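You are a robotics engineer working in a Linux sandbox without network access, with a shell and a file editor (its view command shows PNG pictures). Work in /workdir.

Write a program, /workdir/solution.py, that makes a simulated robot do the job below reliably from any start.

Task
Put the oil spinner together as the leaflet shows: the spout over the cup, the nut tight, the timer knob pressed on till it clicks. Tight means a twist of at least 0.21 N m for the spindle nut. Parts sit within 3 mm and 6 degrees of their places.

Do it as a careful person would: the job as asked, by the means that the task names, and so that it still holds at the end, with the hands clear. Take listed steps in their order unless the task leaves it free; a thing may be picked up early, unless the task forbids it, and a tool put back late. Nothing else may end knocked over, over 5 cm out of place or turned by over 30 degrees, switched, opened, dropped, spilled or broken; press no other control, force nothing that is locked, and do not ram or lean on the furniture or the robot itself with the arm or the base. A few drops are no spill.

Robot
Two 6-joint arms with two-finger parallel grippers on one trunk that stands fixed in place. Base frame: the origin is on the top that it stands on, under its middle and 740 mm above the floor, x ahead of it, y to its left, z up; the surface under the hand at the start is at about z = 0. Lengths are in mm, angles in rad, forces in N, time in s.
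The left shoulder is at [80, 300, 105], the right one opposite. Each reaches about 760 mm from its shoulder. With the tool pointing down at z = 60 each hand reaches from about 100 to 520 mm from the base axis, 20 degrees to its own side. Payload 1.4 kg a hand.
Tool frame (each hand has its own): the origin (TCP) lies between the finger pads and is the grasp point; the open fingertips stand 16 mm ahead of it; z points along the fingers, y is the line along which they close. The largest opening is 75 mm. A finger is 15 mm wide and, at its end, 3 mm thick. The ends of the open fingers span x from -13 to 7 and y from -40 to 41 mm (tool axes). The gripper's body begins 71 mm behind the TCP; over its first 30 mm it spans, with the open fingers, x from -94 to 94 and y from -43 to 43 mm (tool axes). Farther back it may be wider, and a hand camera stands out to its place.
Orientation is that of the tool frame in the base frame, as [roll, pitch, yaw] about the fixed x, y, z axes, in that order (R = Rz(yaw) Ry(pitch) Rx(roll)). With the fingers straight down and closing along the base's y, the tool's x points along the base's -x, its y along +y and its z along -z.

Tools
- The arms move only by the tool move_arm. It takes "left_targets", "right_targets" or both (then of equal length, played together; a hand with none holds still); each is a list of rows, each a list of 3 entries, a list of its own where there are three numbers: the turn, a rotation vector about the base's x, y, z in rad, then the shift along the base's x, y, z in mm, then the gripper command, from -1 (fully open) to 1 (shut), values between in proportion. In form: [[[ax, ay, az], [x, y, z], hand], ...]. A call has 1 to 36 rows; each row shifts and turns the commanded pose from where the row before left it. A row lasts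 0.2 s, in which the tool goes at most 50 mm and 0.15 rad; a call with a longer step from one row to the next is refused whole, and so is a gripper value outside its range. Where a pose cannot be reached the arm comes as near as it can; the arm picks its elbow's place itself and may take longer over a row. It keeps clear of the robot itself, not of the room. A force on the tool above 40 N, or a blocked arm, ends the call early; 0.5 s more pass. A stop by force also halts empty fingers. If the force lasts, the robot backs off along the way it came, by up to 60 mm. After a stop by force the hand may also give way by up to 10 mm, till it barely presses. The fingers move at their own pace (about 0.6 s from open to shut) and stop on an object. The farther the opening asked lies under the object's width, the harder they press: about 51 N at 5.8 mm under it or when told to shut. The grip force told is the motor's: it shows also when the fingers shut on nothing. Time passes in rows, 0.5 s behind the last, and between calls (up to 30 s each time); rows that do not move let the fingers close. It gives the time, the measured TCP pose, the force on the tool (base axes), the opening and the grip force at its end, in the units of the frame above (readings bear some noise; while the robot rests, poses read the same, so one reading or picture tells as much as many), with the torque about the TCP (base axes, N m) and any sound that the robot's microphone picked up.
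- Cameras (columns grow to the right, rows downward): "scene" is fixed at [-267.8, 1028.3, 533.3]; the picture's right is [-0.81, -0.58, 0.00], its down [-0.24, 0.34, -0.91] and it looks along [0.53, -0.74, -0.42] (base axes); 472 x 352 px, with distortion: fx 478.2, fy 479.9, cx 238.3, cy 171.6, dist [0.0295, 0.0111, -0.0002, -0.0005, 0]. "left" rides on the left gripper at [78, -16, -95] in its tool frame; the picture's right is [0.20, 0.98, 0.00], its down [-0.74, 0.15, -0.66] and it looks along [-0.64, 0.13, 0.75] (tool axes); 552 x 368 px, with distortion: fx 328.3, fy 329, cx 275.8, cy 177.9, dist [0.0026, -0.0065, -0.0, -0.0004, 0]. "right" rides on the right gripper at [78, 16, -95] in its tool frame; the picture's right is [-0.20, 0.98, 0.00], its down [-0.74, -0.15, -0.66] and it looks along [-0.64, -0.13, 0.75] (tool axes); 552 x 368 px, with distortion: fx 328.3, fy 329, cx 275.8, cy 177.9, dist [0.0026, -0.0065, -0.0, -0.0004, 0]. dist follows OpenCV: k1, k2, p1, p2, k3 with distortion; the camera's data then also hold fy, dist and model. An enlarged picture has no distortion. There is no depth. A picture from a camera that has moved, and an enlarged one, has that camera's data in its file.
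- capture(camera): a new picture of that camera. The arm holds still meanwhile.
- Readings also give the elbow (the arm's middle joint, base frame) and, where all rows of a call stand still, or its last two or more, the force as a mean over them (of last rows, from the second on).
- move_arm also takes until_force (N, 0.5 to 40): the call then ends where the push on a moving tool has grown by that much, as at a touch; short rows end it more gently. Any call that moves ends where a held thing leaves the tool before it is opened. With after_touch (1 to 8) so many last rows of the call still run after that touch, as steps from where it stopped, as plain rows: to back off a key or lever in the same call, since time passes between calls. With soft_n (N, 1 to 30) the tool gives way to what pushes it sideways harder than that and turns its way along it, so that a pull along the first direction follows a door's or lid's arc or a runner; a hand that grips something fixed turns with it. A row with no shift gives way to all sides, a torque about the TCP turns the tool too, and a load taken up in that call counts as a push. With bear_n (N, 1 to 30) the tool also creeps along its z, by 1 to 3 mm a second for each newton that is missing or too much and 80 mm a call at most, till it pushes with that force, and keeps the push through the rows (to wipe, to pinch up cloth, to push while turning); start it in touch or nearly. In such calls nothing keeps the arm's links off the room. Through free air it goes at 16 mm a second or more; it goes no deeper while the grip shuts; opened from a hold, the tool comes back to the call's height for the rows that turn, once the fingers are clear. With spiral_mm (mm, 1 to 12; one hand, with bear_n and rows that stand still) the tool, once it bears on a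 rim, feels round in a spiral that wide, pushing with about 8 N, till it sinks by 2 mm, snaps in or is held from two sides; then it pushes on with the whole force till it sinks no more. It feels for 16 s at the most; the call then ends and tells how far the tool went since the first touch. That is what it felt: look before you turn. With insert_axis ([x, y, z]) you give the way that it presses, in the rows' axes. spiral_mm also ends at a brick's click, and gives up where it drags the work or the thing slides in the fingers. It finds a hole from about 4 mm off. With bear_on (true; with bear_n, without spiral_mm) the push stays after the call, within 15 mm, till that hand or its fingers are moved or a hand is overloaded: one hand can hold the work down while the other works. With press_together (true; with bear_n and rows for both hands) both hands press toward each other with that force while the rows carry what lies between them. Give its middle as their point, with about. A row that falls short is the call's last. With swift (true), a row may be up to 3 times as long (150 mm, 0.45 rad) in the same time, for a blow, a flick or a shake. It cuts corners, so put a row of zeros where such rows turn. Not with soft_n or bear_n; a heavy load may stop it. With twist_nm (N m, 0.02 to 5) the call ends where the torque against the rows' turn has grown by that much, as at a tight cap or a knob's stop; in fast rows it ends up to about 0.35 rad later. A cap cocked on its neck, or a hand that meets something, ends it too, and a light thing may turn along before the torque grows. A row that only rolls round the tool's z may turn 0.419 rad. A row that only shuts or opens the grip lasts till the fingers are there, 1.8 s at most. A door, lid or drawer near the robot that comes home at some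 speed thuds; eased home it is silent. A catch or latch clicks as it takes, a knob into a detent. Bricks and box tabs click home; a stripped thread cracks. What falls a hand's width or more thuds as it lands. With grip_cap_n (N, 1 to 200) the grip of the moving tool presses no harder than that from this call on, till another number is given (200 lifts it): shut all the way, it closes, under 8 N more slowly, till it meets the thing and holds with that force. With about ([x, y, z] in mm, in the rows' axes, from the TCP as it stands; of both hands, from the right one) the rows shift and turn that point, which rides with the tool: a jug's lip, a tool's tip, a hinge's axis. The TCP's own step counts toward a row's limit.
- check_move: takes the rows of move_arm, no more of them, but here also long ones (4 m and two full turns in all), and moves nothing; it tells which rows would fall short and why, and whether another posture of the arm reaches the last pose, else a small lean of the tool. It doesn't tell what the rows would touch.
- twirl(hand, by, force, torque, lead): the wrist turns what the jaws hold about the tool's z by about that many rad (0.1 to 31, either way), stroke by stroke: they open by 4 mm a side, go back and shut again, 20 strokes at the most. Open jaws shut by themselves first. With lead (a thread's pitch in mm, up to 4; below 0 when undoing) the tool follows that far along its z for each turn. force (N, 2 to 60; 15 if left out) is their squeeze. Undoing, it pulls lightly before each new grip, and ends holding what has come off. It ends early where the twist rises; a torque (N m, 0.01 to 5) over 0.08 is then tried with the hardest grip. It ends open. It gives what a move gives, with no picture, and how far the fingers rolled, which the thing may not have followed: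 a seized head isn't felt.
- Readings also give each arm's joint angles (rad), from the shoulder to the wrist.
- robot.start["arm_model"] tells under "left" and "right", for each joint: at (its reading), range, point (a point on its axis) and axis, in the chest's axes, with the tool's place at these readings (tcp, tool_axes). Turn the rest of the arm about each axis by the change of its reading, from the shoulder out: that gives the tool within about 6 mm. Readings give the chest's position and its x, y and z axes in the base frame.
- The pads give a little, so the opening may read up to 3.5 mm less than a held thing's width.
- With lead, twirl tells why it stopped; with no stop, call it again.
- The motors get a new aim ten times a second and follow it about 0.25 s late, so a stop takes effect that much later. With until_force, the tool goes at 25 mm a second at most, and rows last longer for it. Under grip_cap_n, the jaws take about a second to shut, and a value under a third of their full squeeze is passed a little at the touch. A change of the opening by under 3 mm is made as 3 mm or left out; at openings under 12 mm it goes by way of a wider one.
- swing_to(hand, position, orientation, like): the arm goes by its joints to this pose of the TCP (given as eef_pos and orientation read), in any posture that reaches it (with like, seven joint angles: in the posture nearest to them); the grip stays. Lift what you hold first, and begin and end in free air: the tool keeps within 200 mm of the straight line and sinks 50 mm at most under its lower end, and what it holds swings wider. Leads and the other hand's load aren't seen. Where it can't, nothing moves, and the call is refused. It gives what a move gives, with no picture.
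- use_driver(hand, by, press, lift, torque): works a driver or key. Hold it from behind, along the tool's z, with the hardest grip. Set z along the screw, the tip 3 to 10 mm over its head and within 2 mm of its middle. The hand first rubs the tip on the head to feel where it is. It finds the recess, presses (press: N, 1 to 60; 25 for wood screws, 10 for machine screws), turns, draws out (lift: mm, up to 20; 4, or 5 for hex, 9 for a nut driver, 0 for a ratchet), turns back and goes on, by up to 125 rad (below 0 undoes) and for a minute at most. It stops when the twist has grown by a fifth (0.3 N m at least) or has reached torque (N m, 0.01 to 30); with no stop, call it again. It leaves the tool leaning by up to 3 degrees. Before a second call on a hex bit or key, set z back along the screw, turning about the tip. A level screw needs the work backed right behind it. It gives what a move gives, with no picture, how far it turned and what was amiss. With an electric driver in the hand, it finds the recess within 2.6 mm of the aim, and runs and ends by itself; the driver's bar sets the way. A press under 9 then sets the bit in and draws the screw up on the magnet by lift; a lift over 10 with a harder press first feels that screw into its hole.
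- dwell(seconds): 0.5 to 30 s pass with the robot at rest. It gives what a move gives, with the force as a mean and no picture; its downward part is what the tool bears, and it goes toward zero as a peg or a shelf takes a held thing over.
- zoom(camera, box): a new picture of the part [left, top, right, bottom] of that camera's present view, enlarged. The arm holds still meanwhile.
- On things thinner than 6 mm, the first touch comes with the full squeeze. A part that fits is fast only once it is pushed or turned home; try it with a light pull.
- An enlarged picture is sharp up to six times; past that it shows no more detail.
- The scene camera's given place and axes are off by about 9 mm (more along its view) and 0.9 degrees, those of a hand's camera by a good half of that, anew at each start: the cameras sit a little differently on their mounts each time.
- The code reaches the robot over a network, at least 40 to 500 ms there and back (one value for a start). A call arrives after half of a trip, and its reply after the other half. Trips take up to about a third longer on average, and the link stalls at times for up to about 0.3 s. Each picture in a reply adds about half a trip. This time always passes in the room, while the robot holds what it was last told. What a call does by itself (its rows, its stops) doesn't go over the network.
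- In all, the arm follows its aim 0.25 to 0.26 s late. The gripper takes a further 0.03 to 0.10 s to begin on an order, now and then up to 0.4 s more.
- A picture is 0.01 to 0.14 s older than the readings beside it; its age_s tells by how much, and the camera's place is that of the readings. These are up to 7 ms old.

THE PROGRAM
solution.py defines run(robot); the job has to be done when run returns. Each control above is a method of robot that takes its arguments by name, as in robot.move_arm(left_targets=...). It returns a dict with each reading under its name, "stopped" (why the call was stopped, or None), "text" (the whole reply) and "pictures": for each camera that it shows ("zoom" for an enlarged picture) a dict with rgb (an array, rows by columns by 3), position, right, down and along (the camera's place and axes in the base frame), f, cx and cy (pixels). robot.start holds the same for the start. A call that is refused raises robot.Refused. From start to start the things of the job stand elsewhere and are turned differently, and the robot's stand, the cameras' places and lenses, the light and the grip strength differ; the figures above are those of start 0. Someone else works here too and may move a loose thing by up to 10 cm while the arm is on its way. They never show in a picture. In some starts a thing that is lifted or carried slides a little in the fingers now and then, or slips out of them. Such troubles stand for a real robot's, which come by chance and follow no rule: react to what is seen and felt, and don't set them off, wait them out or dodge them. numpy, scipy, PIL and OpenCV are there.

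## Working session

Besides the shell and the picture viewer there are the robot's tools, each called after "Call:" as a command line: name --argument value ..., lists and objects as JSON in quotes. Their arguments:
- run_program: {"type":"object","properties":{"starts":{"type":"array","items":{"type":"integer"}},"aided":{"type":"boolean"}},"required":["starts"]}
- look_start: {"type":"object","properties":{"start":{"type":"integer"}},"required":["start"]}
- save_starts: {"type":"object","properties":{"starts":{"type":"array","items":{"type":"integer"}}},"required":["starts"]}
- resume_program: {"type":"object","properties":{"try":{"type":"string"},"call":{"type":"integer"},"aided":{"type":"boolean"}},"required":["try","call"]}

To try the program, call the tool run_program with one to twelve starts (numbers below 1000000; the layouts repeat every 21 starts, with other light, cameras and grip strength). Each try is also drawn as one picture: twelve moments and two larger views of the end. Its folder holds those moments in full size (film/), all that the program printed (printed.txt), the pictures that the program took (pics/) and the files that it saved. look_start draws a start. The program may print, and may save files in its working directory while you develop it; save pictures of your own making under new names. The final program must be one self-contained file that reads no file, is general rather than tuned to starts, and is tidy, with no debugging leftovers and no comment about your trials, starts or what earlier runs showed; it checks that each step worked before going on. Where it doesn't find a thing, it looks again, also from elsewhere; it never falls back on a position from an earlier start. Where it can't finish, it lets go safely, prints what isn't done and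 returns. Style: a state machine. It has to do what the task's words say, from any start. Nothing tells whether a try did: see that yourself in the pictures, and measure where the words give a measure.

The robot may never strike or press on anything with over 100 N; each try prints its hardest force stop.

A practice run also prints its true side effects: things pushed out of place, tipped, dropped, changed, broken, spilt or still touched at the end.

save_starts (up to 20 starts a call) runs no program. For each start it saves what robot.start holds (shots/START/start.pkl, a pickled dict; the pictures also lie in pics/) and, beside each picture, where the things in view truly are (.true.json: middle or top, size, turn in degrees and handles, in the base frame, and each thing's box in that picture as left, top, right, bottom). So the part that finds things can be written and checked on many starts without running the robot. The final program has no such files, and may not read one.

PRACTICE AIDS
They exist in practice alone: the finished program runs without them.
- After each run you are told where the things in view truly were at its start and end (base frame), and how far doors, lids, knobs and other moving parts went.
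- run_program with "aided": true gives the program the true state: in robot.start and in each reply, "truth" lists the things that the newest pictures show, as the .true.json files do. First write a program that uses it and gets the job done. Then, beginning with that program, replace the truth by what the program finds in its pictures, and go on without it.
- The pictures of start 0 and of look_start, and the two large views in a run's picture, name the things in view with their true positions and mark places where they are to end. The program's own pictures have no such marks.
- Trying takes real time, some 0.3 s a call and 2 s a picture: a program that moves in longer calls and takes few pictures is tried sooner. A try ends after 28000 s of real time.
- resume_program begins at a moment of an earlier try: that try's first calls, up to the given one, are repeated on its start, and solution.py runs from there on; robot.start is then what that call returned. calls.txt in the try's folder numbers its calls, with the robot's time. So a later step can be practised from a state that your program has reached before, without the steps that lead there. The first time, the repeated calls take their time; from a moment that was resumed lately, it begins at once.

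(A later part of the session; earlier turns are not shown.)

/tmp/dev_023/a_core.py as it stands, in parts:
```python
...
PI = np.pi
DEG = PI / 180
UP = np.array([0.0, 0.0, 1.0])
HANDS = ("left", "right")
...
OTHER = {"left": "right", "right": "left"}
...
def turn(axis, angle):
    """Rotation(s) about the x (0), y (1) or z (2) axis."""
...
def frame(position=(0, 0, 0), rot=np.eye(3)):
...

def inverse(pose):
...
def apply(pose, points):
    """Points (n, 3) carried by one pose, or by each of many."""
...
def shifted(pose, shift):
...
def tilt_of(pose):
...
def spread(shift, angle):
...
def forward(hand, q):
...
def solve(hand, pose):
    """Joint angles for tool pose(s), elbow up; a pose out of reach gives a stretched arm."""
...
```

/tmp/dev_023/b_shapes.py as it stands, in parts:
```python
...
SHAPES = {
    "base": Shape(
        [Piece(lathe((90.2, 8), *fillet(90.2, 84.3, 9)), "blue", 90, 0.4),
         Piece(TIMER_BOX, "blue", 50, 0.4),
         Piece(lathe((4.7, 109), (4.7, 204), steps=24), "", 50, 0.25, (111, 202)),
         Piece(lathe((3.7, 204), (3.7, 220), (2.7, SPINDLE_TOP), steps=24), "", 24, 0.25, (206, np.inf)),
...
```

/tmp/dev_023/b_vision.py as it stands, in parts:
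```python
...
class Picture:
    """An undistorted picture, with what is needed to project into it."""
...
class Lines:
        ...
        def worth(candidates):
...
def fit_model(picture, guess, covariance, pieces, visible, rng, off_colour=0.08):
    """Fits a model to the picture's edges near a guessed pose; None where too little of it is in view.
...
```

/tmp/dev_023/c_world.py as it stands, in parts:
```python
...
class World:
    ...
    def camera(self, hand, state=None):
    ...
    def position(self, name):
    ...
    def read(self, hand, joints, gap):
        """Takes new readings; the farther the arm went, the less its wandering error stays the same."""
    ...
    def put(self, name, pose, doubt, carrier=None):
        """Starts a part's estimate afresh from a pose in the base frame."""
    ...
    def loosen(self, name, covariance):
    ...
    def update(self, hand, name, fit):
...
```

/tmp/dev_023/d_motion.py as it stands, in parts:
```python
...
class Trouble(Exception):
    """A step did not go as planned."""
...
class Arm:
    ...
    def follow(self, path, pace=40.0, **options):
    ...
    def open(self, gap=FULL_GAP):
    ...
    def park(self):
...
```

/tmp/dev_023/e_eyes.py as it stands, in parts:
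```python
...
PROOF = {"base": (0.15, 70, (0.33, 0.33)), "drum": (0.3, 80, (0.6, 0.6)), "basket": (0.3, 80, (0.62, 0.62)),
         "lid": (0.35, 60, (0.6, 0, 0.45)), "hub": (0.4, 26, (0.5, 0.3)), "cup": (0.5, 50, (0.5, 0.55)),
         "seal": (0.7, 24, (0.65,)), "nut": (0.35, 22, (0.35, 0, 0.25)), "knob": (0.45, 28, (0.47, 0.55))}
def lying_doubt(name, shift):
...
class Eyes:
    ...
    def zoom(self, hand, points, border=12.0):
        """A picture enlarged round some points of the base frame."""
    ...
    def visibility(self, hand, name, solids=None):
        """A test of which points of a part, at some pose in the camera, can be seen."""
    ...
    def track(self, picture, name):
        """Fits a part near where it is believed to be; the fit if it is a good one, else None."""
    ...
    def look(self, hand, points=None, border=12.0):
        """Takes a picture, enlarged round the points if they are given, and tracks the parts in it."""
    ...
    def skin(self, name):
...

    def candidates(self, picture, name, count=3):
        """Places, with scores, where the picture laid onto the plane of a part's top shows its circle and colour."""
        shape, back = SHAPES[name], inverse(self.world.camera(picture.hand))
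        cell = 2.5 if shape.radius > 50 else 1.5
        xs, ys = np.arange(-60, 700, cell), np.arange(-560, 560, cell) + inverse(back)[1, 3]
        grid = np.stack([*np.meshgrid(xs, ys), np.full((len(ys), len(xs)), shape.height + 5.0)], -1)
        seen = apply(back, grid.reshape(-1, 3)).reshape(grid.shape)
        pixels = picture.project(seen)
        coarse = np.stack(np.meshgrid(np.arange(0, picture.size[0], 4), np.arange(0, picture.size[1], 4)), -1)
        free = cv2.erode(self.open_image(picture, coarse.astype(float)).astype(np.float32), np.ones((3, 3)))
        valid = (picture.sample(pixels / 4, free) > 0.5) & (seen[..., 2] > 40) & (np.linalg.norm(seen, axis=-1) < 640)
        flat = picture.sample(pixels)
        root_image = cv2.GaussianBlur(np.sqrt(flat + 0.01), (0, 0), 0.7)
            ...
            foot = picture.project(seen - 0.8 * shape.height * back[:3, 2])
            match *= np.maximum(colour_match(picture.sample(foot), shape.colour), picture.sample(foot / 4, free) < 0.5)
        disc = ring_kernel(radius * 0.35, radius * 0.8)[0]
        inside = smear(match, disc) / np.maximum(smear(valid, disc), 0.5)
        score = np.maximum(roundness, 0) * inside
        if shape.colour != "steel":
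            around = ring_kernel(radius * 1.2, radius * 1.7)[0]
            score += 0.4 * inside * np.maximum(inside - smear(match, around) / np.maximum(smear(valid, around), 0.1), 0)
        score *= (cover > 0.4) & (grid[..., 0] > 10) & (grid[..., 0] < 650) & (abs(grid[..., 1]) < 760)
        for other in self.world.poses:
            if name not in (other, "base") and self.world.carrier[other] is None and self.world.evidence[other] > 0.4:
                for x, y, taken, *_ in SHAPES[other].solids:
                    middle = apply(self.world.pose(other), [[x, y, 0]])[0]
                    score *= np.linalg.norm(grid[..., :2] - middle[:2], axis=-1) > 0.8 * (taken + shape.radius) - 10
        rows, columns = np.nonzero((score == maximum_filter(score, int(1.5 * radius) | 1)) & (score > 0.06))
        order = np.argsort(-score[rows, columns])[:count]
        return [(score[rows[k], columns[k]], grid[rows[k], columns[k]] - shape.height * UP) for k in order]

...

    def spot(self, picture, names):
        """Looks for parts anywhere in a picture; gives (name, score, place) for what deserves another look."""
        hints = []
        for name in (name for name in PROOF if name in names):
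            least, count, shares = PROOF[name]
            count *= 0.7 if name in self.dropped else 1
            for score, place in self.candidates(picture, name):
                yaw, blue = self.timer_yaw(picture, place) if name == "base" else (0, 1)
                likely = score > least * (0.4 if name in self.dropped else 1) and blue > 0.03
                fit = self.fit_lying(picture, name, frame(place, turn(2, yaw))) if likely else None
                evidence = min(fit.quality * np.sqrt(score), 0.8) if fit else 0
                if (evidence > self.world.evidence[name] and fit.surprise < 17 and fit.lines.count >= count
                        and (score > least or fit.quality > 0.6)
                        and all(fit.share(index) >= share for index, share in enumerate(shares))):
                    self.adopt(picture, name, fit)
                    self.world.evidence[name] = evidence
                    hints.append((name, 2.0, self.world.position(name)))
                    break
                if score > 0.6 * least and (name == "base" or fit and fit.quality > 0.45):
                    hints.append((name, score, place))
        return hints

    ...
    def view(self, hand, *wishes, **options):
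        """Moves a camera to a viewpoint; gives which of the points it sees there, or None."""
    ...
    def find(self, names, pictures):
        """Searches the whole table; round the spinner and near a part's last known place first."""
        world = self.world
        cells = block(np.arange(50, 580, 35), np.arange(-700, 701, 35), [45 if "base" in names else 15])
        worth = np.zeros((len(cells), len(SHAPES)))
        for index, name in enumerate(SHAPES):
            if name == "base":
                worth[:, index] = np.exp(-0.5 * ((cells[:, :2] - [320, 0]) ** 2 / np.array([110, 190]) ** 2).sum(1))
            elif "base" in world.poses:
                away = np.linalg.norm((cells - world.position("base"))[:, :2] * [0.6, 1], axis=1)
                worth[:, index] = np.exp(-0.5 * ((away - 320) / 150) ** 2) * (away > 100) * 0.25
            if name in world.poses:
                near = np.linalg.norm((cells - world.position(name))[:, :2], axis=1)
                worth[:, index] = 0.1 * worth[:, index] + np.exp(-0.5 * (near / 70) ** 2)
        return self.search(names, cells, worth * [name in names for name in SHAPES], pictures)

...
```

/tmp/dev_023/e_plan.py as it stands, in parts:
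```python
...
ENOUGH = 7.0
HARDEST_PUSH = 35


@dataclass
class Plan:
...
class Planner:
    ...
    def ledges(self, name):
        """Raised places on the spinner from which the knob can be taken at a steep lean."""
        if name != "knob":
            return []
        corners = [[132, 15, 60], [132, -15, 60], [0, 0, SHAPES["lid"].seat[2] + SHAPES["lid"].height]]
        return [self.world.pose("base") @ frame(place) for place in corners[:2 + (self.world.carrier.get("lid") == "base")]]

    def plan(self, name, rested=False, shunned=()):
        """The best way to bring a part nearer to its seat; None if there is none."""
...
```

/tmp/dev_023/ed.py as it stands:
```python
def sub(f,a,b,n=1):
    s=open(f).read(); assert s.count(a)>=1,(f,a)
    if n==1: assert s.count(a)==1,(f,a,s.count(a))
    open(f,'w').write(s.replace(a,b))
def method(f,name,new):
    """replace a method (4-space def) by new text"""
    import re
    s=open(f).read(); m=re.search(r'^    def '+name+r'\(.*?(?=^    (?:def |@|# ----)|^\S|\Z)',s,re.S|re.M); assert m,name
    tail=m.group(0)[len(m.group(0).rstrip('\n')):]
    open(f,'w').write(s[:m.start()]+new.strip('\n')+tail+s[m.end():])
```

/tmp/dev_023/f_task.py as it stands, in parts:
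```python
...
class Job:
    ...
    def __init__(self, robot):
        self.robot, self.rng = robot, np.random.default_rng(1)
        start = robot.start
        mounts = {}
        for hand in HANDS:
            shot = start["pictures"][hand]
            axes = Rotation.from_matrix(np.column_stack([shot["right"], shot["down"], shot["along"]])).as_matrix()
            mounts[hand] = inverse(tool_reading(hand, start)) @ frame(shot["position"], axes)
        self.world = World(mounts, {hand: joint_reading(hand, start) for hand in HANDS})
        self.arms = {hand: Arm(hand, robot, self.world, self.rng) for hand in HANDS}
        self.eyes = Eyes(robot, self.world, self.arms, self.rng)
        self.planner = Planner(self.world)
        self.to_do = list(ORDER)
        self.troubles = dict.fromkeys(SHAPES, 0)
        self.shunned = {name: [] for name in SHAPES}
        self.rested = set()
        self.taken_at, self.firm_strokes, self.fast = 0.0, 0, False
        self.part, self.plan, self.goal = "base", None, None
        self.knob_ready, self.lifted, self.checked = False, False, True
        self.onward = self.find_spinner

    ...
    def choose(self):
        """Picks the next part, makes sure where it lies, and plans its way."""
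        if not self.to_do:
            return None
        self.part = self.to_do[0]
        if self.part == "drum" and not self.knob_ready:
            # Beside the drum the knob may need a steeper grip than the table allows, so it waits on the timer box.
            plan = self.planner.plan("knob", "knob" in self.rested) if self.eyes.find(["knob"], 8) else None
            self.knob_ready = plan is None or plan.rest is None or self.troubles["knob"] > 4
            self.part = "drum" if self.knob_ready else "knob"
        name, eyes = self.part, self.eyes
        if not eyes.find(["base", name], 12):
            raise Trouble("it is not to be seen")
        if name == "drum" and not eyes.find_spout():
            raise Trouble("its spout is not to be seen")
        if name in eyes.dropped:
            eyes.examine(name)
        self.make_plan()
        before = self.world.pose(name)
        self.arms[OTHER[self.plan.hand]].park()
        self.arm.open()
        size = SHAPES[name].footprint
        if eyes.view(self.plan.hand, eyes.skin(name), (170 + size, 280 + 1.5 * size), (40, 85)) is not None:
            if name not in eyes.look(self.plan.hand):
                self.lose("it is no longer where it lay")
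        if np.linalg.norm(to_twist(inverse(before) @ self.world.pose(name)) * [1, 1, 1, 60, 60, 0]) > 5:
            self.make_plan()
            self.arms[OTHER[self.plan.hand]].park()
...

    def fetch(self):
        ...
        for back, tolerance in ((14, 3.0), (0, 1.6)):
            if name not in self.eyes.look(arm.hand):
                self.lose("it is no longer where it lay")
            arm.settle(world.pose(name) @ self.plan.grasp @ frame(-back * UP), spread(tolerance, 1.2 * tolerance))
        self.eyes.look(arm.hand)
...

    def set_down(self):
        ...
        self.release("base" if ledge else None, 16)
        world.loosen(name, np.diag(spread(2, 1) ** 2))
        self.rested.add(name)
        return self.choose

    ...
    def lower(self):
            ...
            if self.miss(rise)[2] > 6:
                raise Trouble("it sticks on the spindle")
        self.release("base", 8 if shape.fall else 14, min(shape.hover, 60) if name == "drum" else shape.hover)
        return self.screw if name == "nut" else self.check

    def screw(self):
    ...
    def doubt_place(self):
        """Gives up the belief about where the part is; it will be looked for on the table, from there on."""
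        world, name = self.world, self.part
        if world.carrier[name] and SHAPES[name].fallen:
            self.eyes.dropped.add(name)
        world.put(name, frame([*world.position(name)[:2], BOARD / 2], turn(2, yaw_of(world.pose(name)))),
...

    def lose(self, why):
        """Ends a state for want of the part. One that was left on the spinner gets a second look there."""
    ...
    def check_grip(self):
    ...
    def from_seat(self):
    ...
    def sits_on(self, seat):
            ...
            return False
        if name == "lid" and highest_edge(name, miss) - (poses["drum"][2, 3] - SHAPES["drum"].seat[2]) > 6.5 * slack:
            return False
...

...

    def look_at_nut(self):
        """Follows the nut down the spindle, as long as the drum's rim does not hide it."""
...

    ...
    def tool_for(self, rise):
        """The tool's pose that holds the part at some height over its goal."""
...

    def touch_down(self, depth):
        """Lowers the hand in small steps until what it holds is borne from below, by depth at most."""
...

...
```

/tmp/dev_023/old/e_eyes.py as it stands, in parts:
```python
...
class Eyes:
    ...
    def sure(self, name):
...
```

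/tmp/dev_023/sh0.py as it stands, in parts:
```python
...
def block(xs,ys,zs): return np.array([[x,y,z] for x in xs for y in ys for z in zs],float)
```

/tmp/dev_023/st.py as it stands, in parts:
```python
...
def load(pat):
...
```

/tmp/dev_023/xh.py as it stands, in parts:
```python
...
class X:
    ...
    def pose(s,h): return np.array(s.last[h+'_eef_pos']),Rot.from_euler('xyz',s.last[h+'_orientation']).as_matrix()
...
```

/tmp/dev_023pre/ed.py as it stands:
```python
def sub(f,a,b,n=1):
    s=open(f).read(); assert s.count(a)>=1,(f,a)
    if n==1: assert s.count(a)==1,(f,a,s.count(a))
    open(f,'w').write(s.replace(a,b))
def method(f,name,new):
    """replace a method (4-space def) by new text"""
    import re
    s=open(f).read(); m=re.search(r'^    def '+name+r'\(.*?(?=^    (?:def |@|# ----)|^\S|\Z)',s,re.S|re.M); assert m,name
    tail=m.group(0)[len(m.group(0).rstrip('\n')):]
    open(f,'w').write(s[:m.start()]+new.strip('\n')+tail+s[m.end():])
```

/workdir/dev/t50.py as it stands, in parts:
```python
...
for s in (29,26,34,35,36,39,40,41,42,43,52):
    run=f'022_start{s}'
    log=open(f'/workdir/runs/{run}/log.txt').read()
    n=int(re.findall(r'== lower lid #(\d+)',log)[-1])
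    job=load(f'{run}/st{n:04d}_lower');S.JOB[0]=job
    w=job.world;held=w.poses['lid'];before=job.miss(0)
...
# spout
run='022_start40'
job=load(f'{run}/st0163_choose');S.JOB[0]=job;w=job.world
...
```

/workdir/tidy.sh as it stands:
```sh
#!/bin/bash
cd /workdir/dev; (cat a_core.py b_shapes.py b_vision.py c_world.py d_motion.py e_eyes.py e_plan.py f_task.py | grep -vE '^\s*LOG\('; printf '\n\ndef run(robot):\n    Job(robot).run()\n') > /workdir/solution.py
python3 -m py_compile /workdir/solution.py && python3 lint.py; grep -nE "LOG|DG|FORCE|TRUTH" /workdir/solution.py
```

View /tmp/m106.jpg

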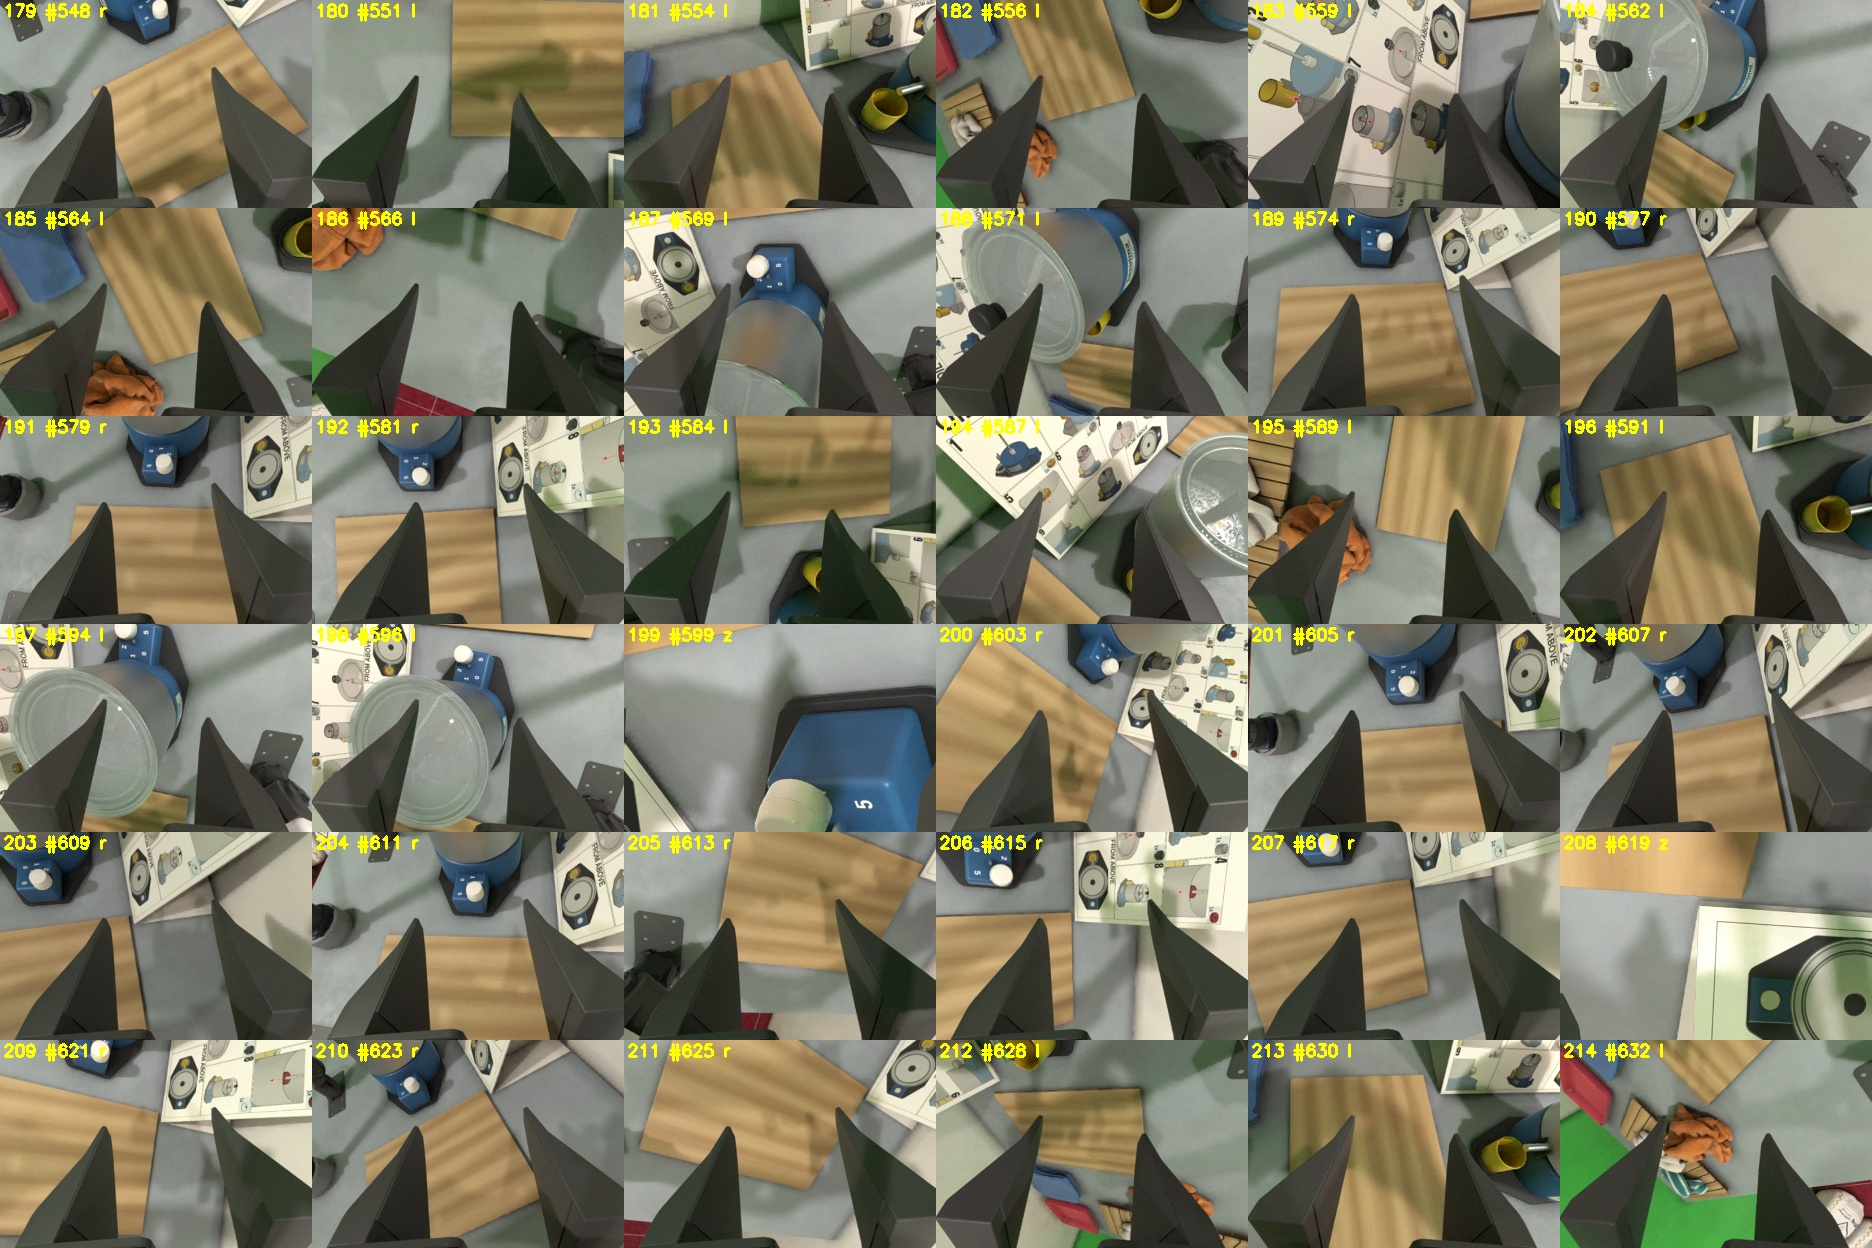

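```bash
cd /workdir/dev; python3 /tmp/m.py 023_start106 155 173 1 /tmp/m106b.jpg
cat > p11.py <<'EOF'
from ed import *
# search area beside the arms' feet
sub('e_eyes.py','np.arange(-60, 700, cell)','np.arange(-150 if self.lay_far_back(name) else -60, 700, cell)')
sub('e_eyes.py','''        score *= (cover > 0.4) & (grid[..., 0] > 10) & (grid[..., 0] < 650) & (abs(grid[..., 1]) < 760)
''','''        ahead = grid[..., 0] > 10
        if self.lay_far_back(name):
            ahead |= np.linalg.norm(grid[..., :2] - self.world.position(name)[:2], axis=-1) < 135
        score *= (cover > 0.4) & ahead & (grid[..., 0] < 650) & (abs(grid[..., 1]) < 760)
''')
sub('e_eyes.py','''    def candidates(self''','''    def lay_far_back(self, name):
        """Whether a part was last seen so far back that it may now lie beside an arm's foot."""
        return name in self.world.poses and self.world.position(name)[0] < 130

    def candidates(self''')
sub('e_eyes.py','cells = block(np.arange(50, 580, 35)','cells = block(np.arange(-90, 580, 35)')
sub('e_eyes.py','''            if name in world.poses:
                near =''','''            worth[cells[:, 0] < 40, index] = 0
            if name in world.poses:
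                near =''')
sub('e_eyes.py','''    def spot(self, picture''','''    def find_on_spinner(self, name, places):
        """Looks closely at some places (the spinner's frame) where a part may stand; tells whether it is there."""
        world, sight = self.world, None
        for attempt in range(3):
            points = apply(world.pose("base"), np.vstack([SHAPES[name].skin + place for place in places]))
            hand = HANDS[int(points[:, 1].mean() < 0) ^ attempt // 2]
            self.arms[OTHER[hand]].park()
            if self.view(hand, points, (200, 340), (30, 70), apart=sight) is None:
                continue
            sight, picture = world.camera(hand)[:3, 2], self.zoom(hand, points, 50)
            self.track(picture, "base")
            guesses = [inverse(world.camera(hand)) @ world.pose("base") @ frame(place) for place in places]
            fits = [fit_model(picture, guess, np.diag(spread([6, 6, 4], 6) ** 2), SHAPES[name].pieces,
                              self.visibility(hand, name), self.rng) for guess in guesses]
            fits = [fit for fit in fits if fit and fit.surprise < 20 and fit.lines.count >= PROOF[name][1]]
            best = max(fits, key=lambda fit: fit.quality, default=None)
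            if best and best.quality > 0.5:
                place = (inverse(world.pose("base")) @ world.camera(hand) @ best.pose)[:3, 3]
                world.put(name, world.pose("base") @ frame(place), spread(5, 5), "base")
                world.update(hand, name, best)
                world.evidence[name] = 1.0
                self.dropped.discard(name)
                return True
        return False

    def spot(self, picture''')
sub('e_plan.py','''        corners = [[132, 15, 60], [132, -15, 60], [0, 0, SHAPES["lid"].seat[2] + SHAPES["lid"].height]]
        return [self.world.pose("base") @ frame(place) for place in corners[:2 + (self.world.carrier.get("lid") == "base")]]
''','''        places = TIMER_CORNERS + [LID_TOP] * (self.world.carrier.get("lid") == "base")
        return [self.world.pose("base") @ frame(place) for place in places]
''')
sub('e_plan.py','''HARDEST_PUSH = 35
''','''HARDEST_PUSH = 35
TIMER_CORNERS = [(132, 15, 60), (132, -15, 60)]
LID_TOP = (0, 0, SHAPES["lid"].seat[2] + SHAPES["lid"].height)
''')
sub('f_task.py','''        name, eyes = self.part, self.eyes
        if not eyes.find(["base", name], 12):
''','''        name, eyes = self.part, self.eyes
        if name == "knob" and self.knob_places and not self.world.sure(name) and eyes.find(["base"], 10):
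            eyes.find_on_spinner(name, self.knob_places)
        if not eyes.find(["base", name], 12):
''')
sub('f_task.py','''        self.rested = set()
''','''        self.rested, self.knob_places = set(), []
''')
sub('f_task.py','''        if world.carrier[name] and SHAPES[name].fallen:
''','''        place = self.from_seat() + SHAPES[name].seat
        if name == "knob" and np.linalg.norm(self.from_seat()[:2]) < 45 and place[2] > 40:
            self.knob_places = TIMER_CORNERS + [np.add(SHAPES[name].seat, 4 * UP)]
        elif name == "knob" and world.carrier[name] == "base":
            self.knob_places = [place]
        if world.carrier[name] and SHAPES[name].fallen:
''')
sub('f_task.py','''        world.loosen(name, np.diag(spread(2, 1) ** 2))
''','''        world.loosen(name, np.diag(spread(3, 4 if ledge else 1) ** 2) if ledge else np.diag(spread(2, 1) ** 2))
''')
sub('f_task.py','np.diag(spread(3, 4 if ledge else 1) ** 2) if ledge else np.diag(spread(2, 1) ** 2))','np.diag((spread(3, 4) if ledge else spread(2, 1)) ** 2))')
sub('f_task.py','''                raise Trouble("it sticks on the spindle")
''','''                raise Trouble("it sticks on the spindle")
        if name == "lid":
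            self.rub_in()
''')
sub('f_task.py','''    def touch_down(self''','''    def rub_in(self):
        """Leads the lid round a small circle under light pressure, so that no side of it stays on the drum's rim."""
        arm, middle = self.arm, self.tool_for(-3)
        circle = np.vstack([3.2 * turn(2, np.linspace(0, 3 * PI, 19))[..., 0], 1.5 * UP])
        try:
            arm.follow(arm.solve(shifted(middle, circle)), 3)
        except Trouble as trouble:
            print(trouble)
            self.check_grip()

    def touch_down(self''')
sub('f_task.py','> 6.5 * slack:','> 6.0 * slack:')
EOF
python3 p11.py && ../tidy.sh | grep -v NUDGE
```

```text
245 245
unused []
```

View /tmp/m106b.jpg

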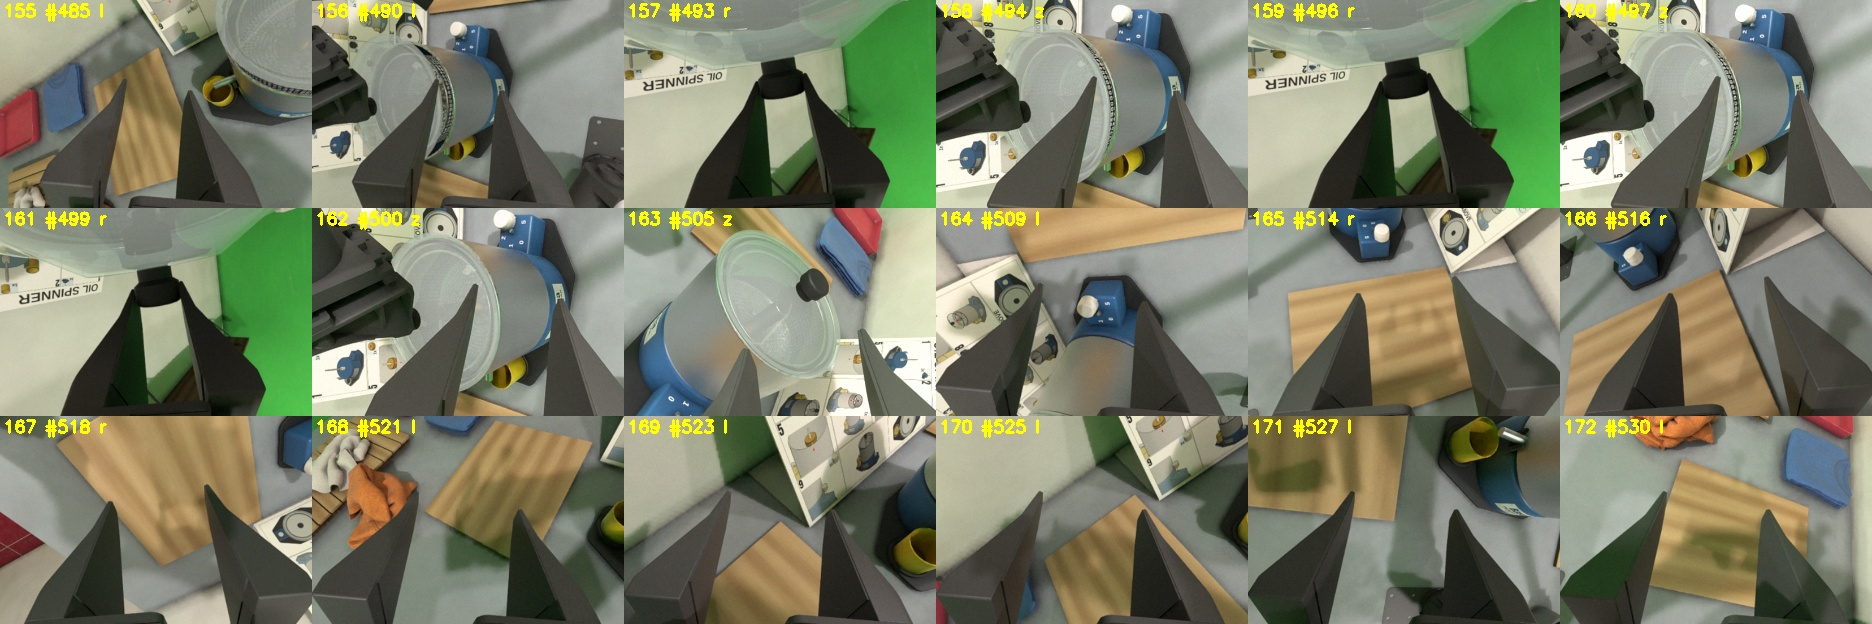

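```bash
cd /workdir/dev; cat > p12.py <<'EOF'
from ed import *
sub('f_task.py','''            if name not in eyes.look(self.plan.hand):
                self.lose("it is no longer where it lay")
''','''            self.look_at_part()
''')
sub('f_task.py','''            if name not in self.eyes.look(arm.hand):
                self.lose("it is no longer where it lay")
''','''            self.look_at_part()
''')
sub('f_task.py','''    def look_at_nut(self):''','''    def look_at_part(self):
        """Makes sure that the part still lies where it did; a small one that does not show gets an enlarged picture."""
        name, hand, eyes = self.part, self.plan.hand, self.eyes
        if name not in eyes.look(hand) and (SHAPES[name].footprint > 30 or name not in eyes.look(hand, eyes.skin(name), 35)):
            self.lose("it is no longer where it lay")

    def look_at_nut(self):''')
EOF
python3 p12.py && ../tidy.sh | grep -v NUDGE
cat > t51.py <<'EOF'
from st import *
import traceback
run='022_start40';log=open(f'/workdir/runs/{run}/log.txt').read()
n=int(re.findall(r'== fetch knob #(\d+)',log)[-1]);job=load(f'{run}/st{n:04d}_fetch');w=job.world;hand=job.plan.hand
d,f=picture(run,n);pic=Picture(hand,d);print(hand,w.carrier['knob'],w.poses['knob'][:3,3],w.position('knob'))
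job.troubles['knob']=1;job.doubt_place();print(job.knob_places,w.sure('knob'))
e=job.eyes
e.view=lambda h,*a,**k:(np.ones(3) if h==hand else None);e.zoom=lambda *a:pic;e.capture=lambda *a:pic
for a in job.arms.values(): a.park=lambda:None
print(e.find_on_spinner('knob',job.knob_places),w.carrier['knob'],w.poses['knob'][:3,3],tilt_of(w.poses['knob'])/DEG)
job.look_at_part()
w.put('seal',frame([29,477,4]),lying_doubt('seal',12));w.evidence['seal']=0;print(e.candidates(pic,'seal'))
e.search=lambda names,cells,worth,p:print(cells[np.argsort(-worth.sum(1))[:2]],np.isfinite(worth).all());e.find(['base','seal'],3)
for s in (29,39):
    run=f'022_start{s}';log=open(f'/workdir/runs/{run}/log.txt').read()
    n=int(re.findall(r'== lower lid #(\d+)',log)[-1]);job=load(f'{run}/st{n:04d}_lower');arm=job.arm
    arm.send=lambda c,**k:print(len(c),np.round(forward(arm.hand,c)[::4,:3,3]-forward(arm.hand,arm.command)[:3,3],0).tolist())
    job.rub_in()
EOF
OMP_NUM_THREADS=1 timeout 60 python3 t51.py; cd ../runs; for d in 023_*; do echo $d $(stat -c %y $d/printed.txt | cut -c12-19) $(ls $d/pics/*.png | wc -l) $(ls $d/pics/*.png | awk 'NR%40==5' | xargs stat -c %y | cut -c12-16); done
```

```text
unused []
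left base [132.31983492 -15.76128535  58.20540881] [308.86913522  46.97996872  58.33935207]
[(132, 15, 60), (132, -15, 60), array([116.8,   0. ,  64.5])] False
True base [131.75892373 -18.15738903  59.64895414] 1.8814298734469432
[]
[[330. 175.  45.]
 [365. 175.  45.]] True
21 [[-1.0, -2.0, 6.0], [-1.0, -2.0, 2.0], [-8.0, 2.0, -6.0], [6.0, -3.0, 3.0], [-4.0, 2.0, -3.0], [-1.0, -0.0, -0.0]]
26 [[-0.0, 1.0, -1.0], [5.0, 4.0, -11.0], [6.0, 5.0, -13.0], [4.0, 8.0, -2.0], [5.0, 3.0, -5.0], [-3.0, 3.0, -2.0], [1.0, 3.0, -5.0]]
023_start105 03:48:49 190 00:00 00:00 00:00 00:00 00:00
023_start106 03:57:16 248 00:00 00:00 00:00 00:00 00:00 00:00 00:00
023_start107 03:40:03 152 00:00 00:00 00:00 00:00
023_start108 03:53:56 211 00:00 00:00 00:00 00:00 00:00 00:00
023_start110 03:44:04 75 00:00 00:00
023_start111 04:00:27 290 00:00 00:00 00:00 00:00 00:00 00:00 00:00 00:00
023_start112 04:07:09 249 00:00 00:00 00:00 00:00 00:00 00:00 00:00
023_start113 03:49:03 186 00:00 00:00 00:00 00:00 00:00
023_start115 03:50:50 168 00:00 00:00 00:00 00:00 00:00
023_start122 03:49:48 186 00:00 00:00 00:00 00:00 00:00
023_start124 03:51:51 175 00:00 00:00 00:00 00:00 00:00
023_start125 03:56:18 246 00:00 00:00 00:00 00:00 00:00 00:00 00:00
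```

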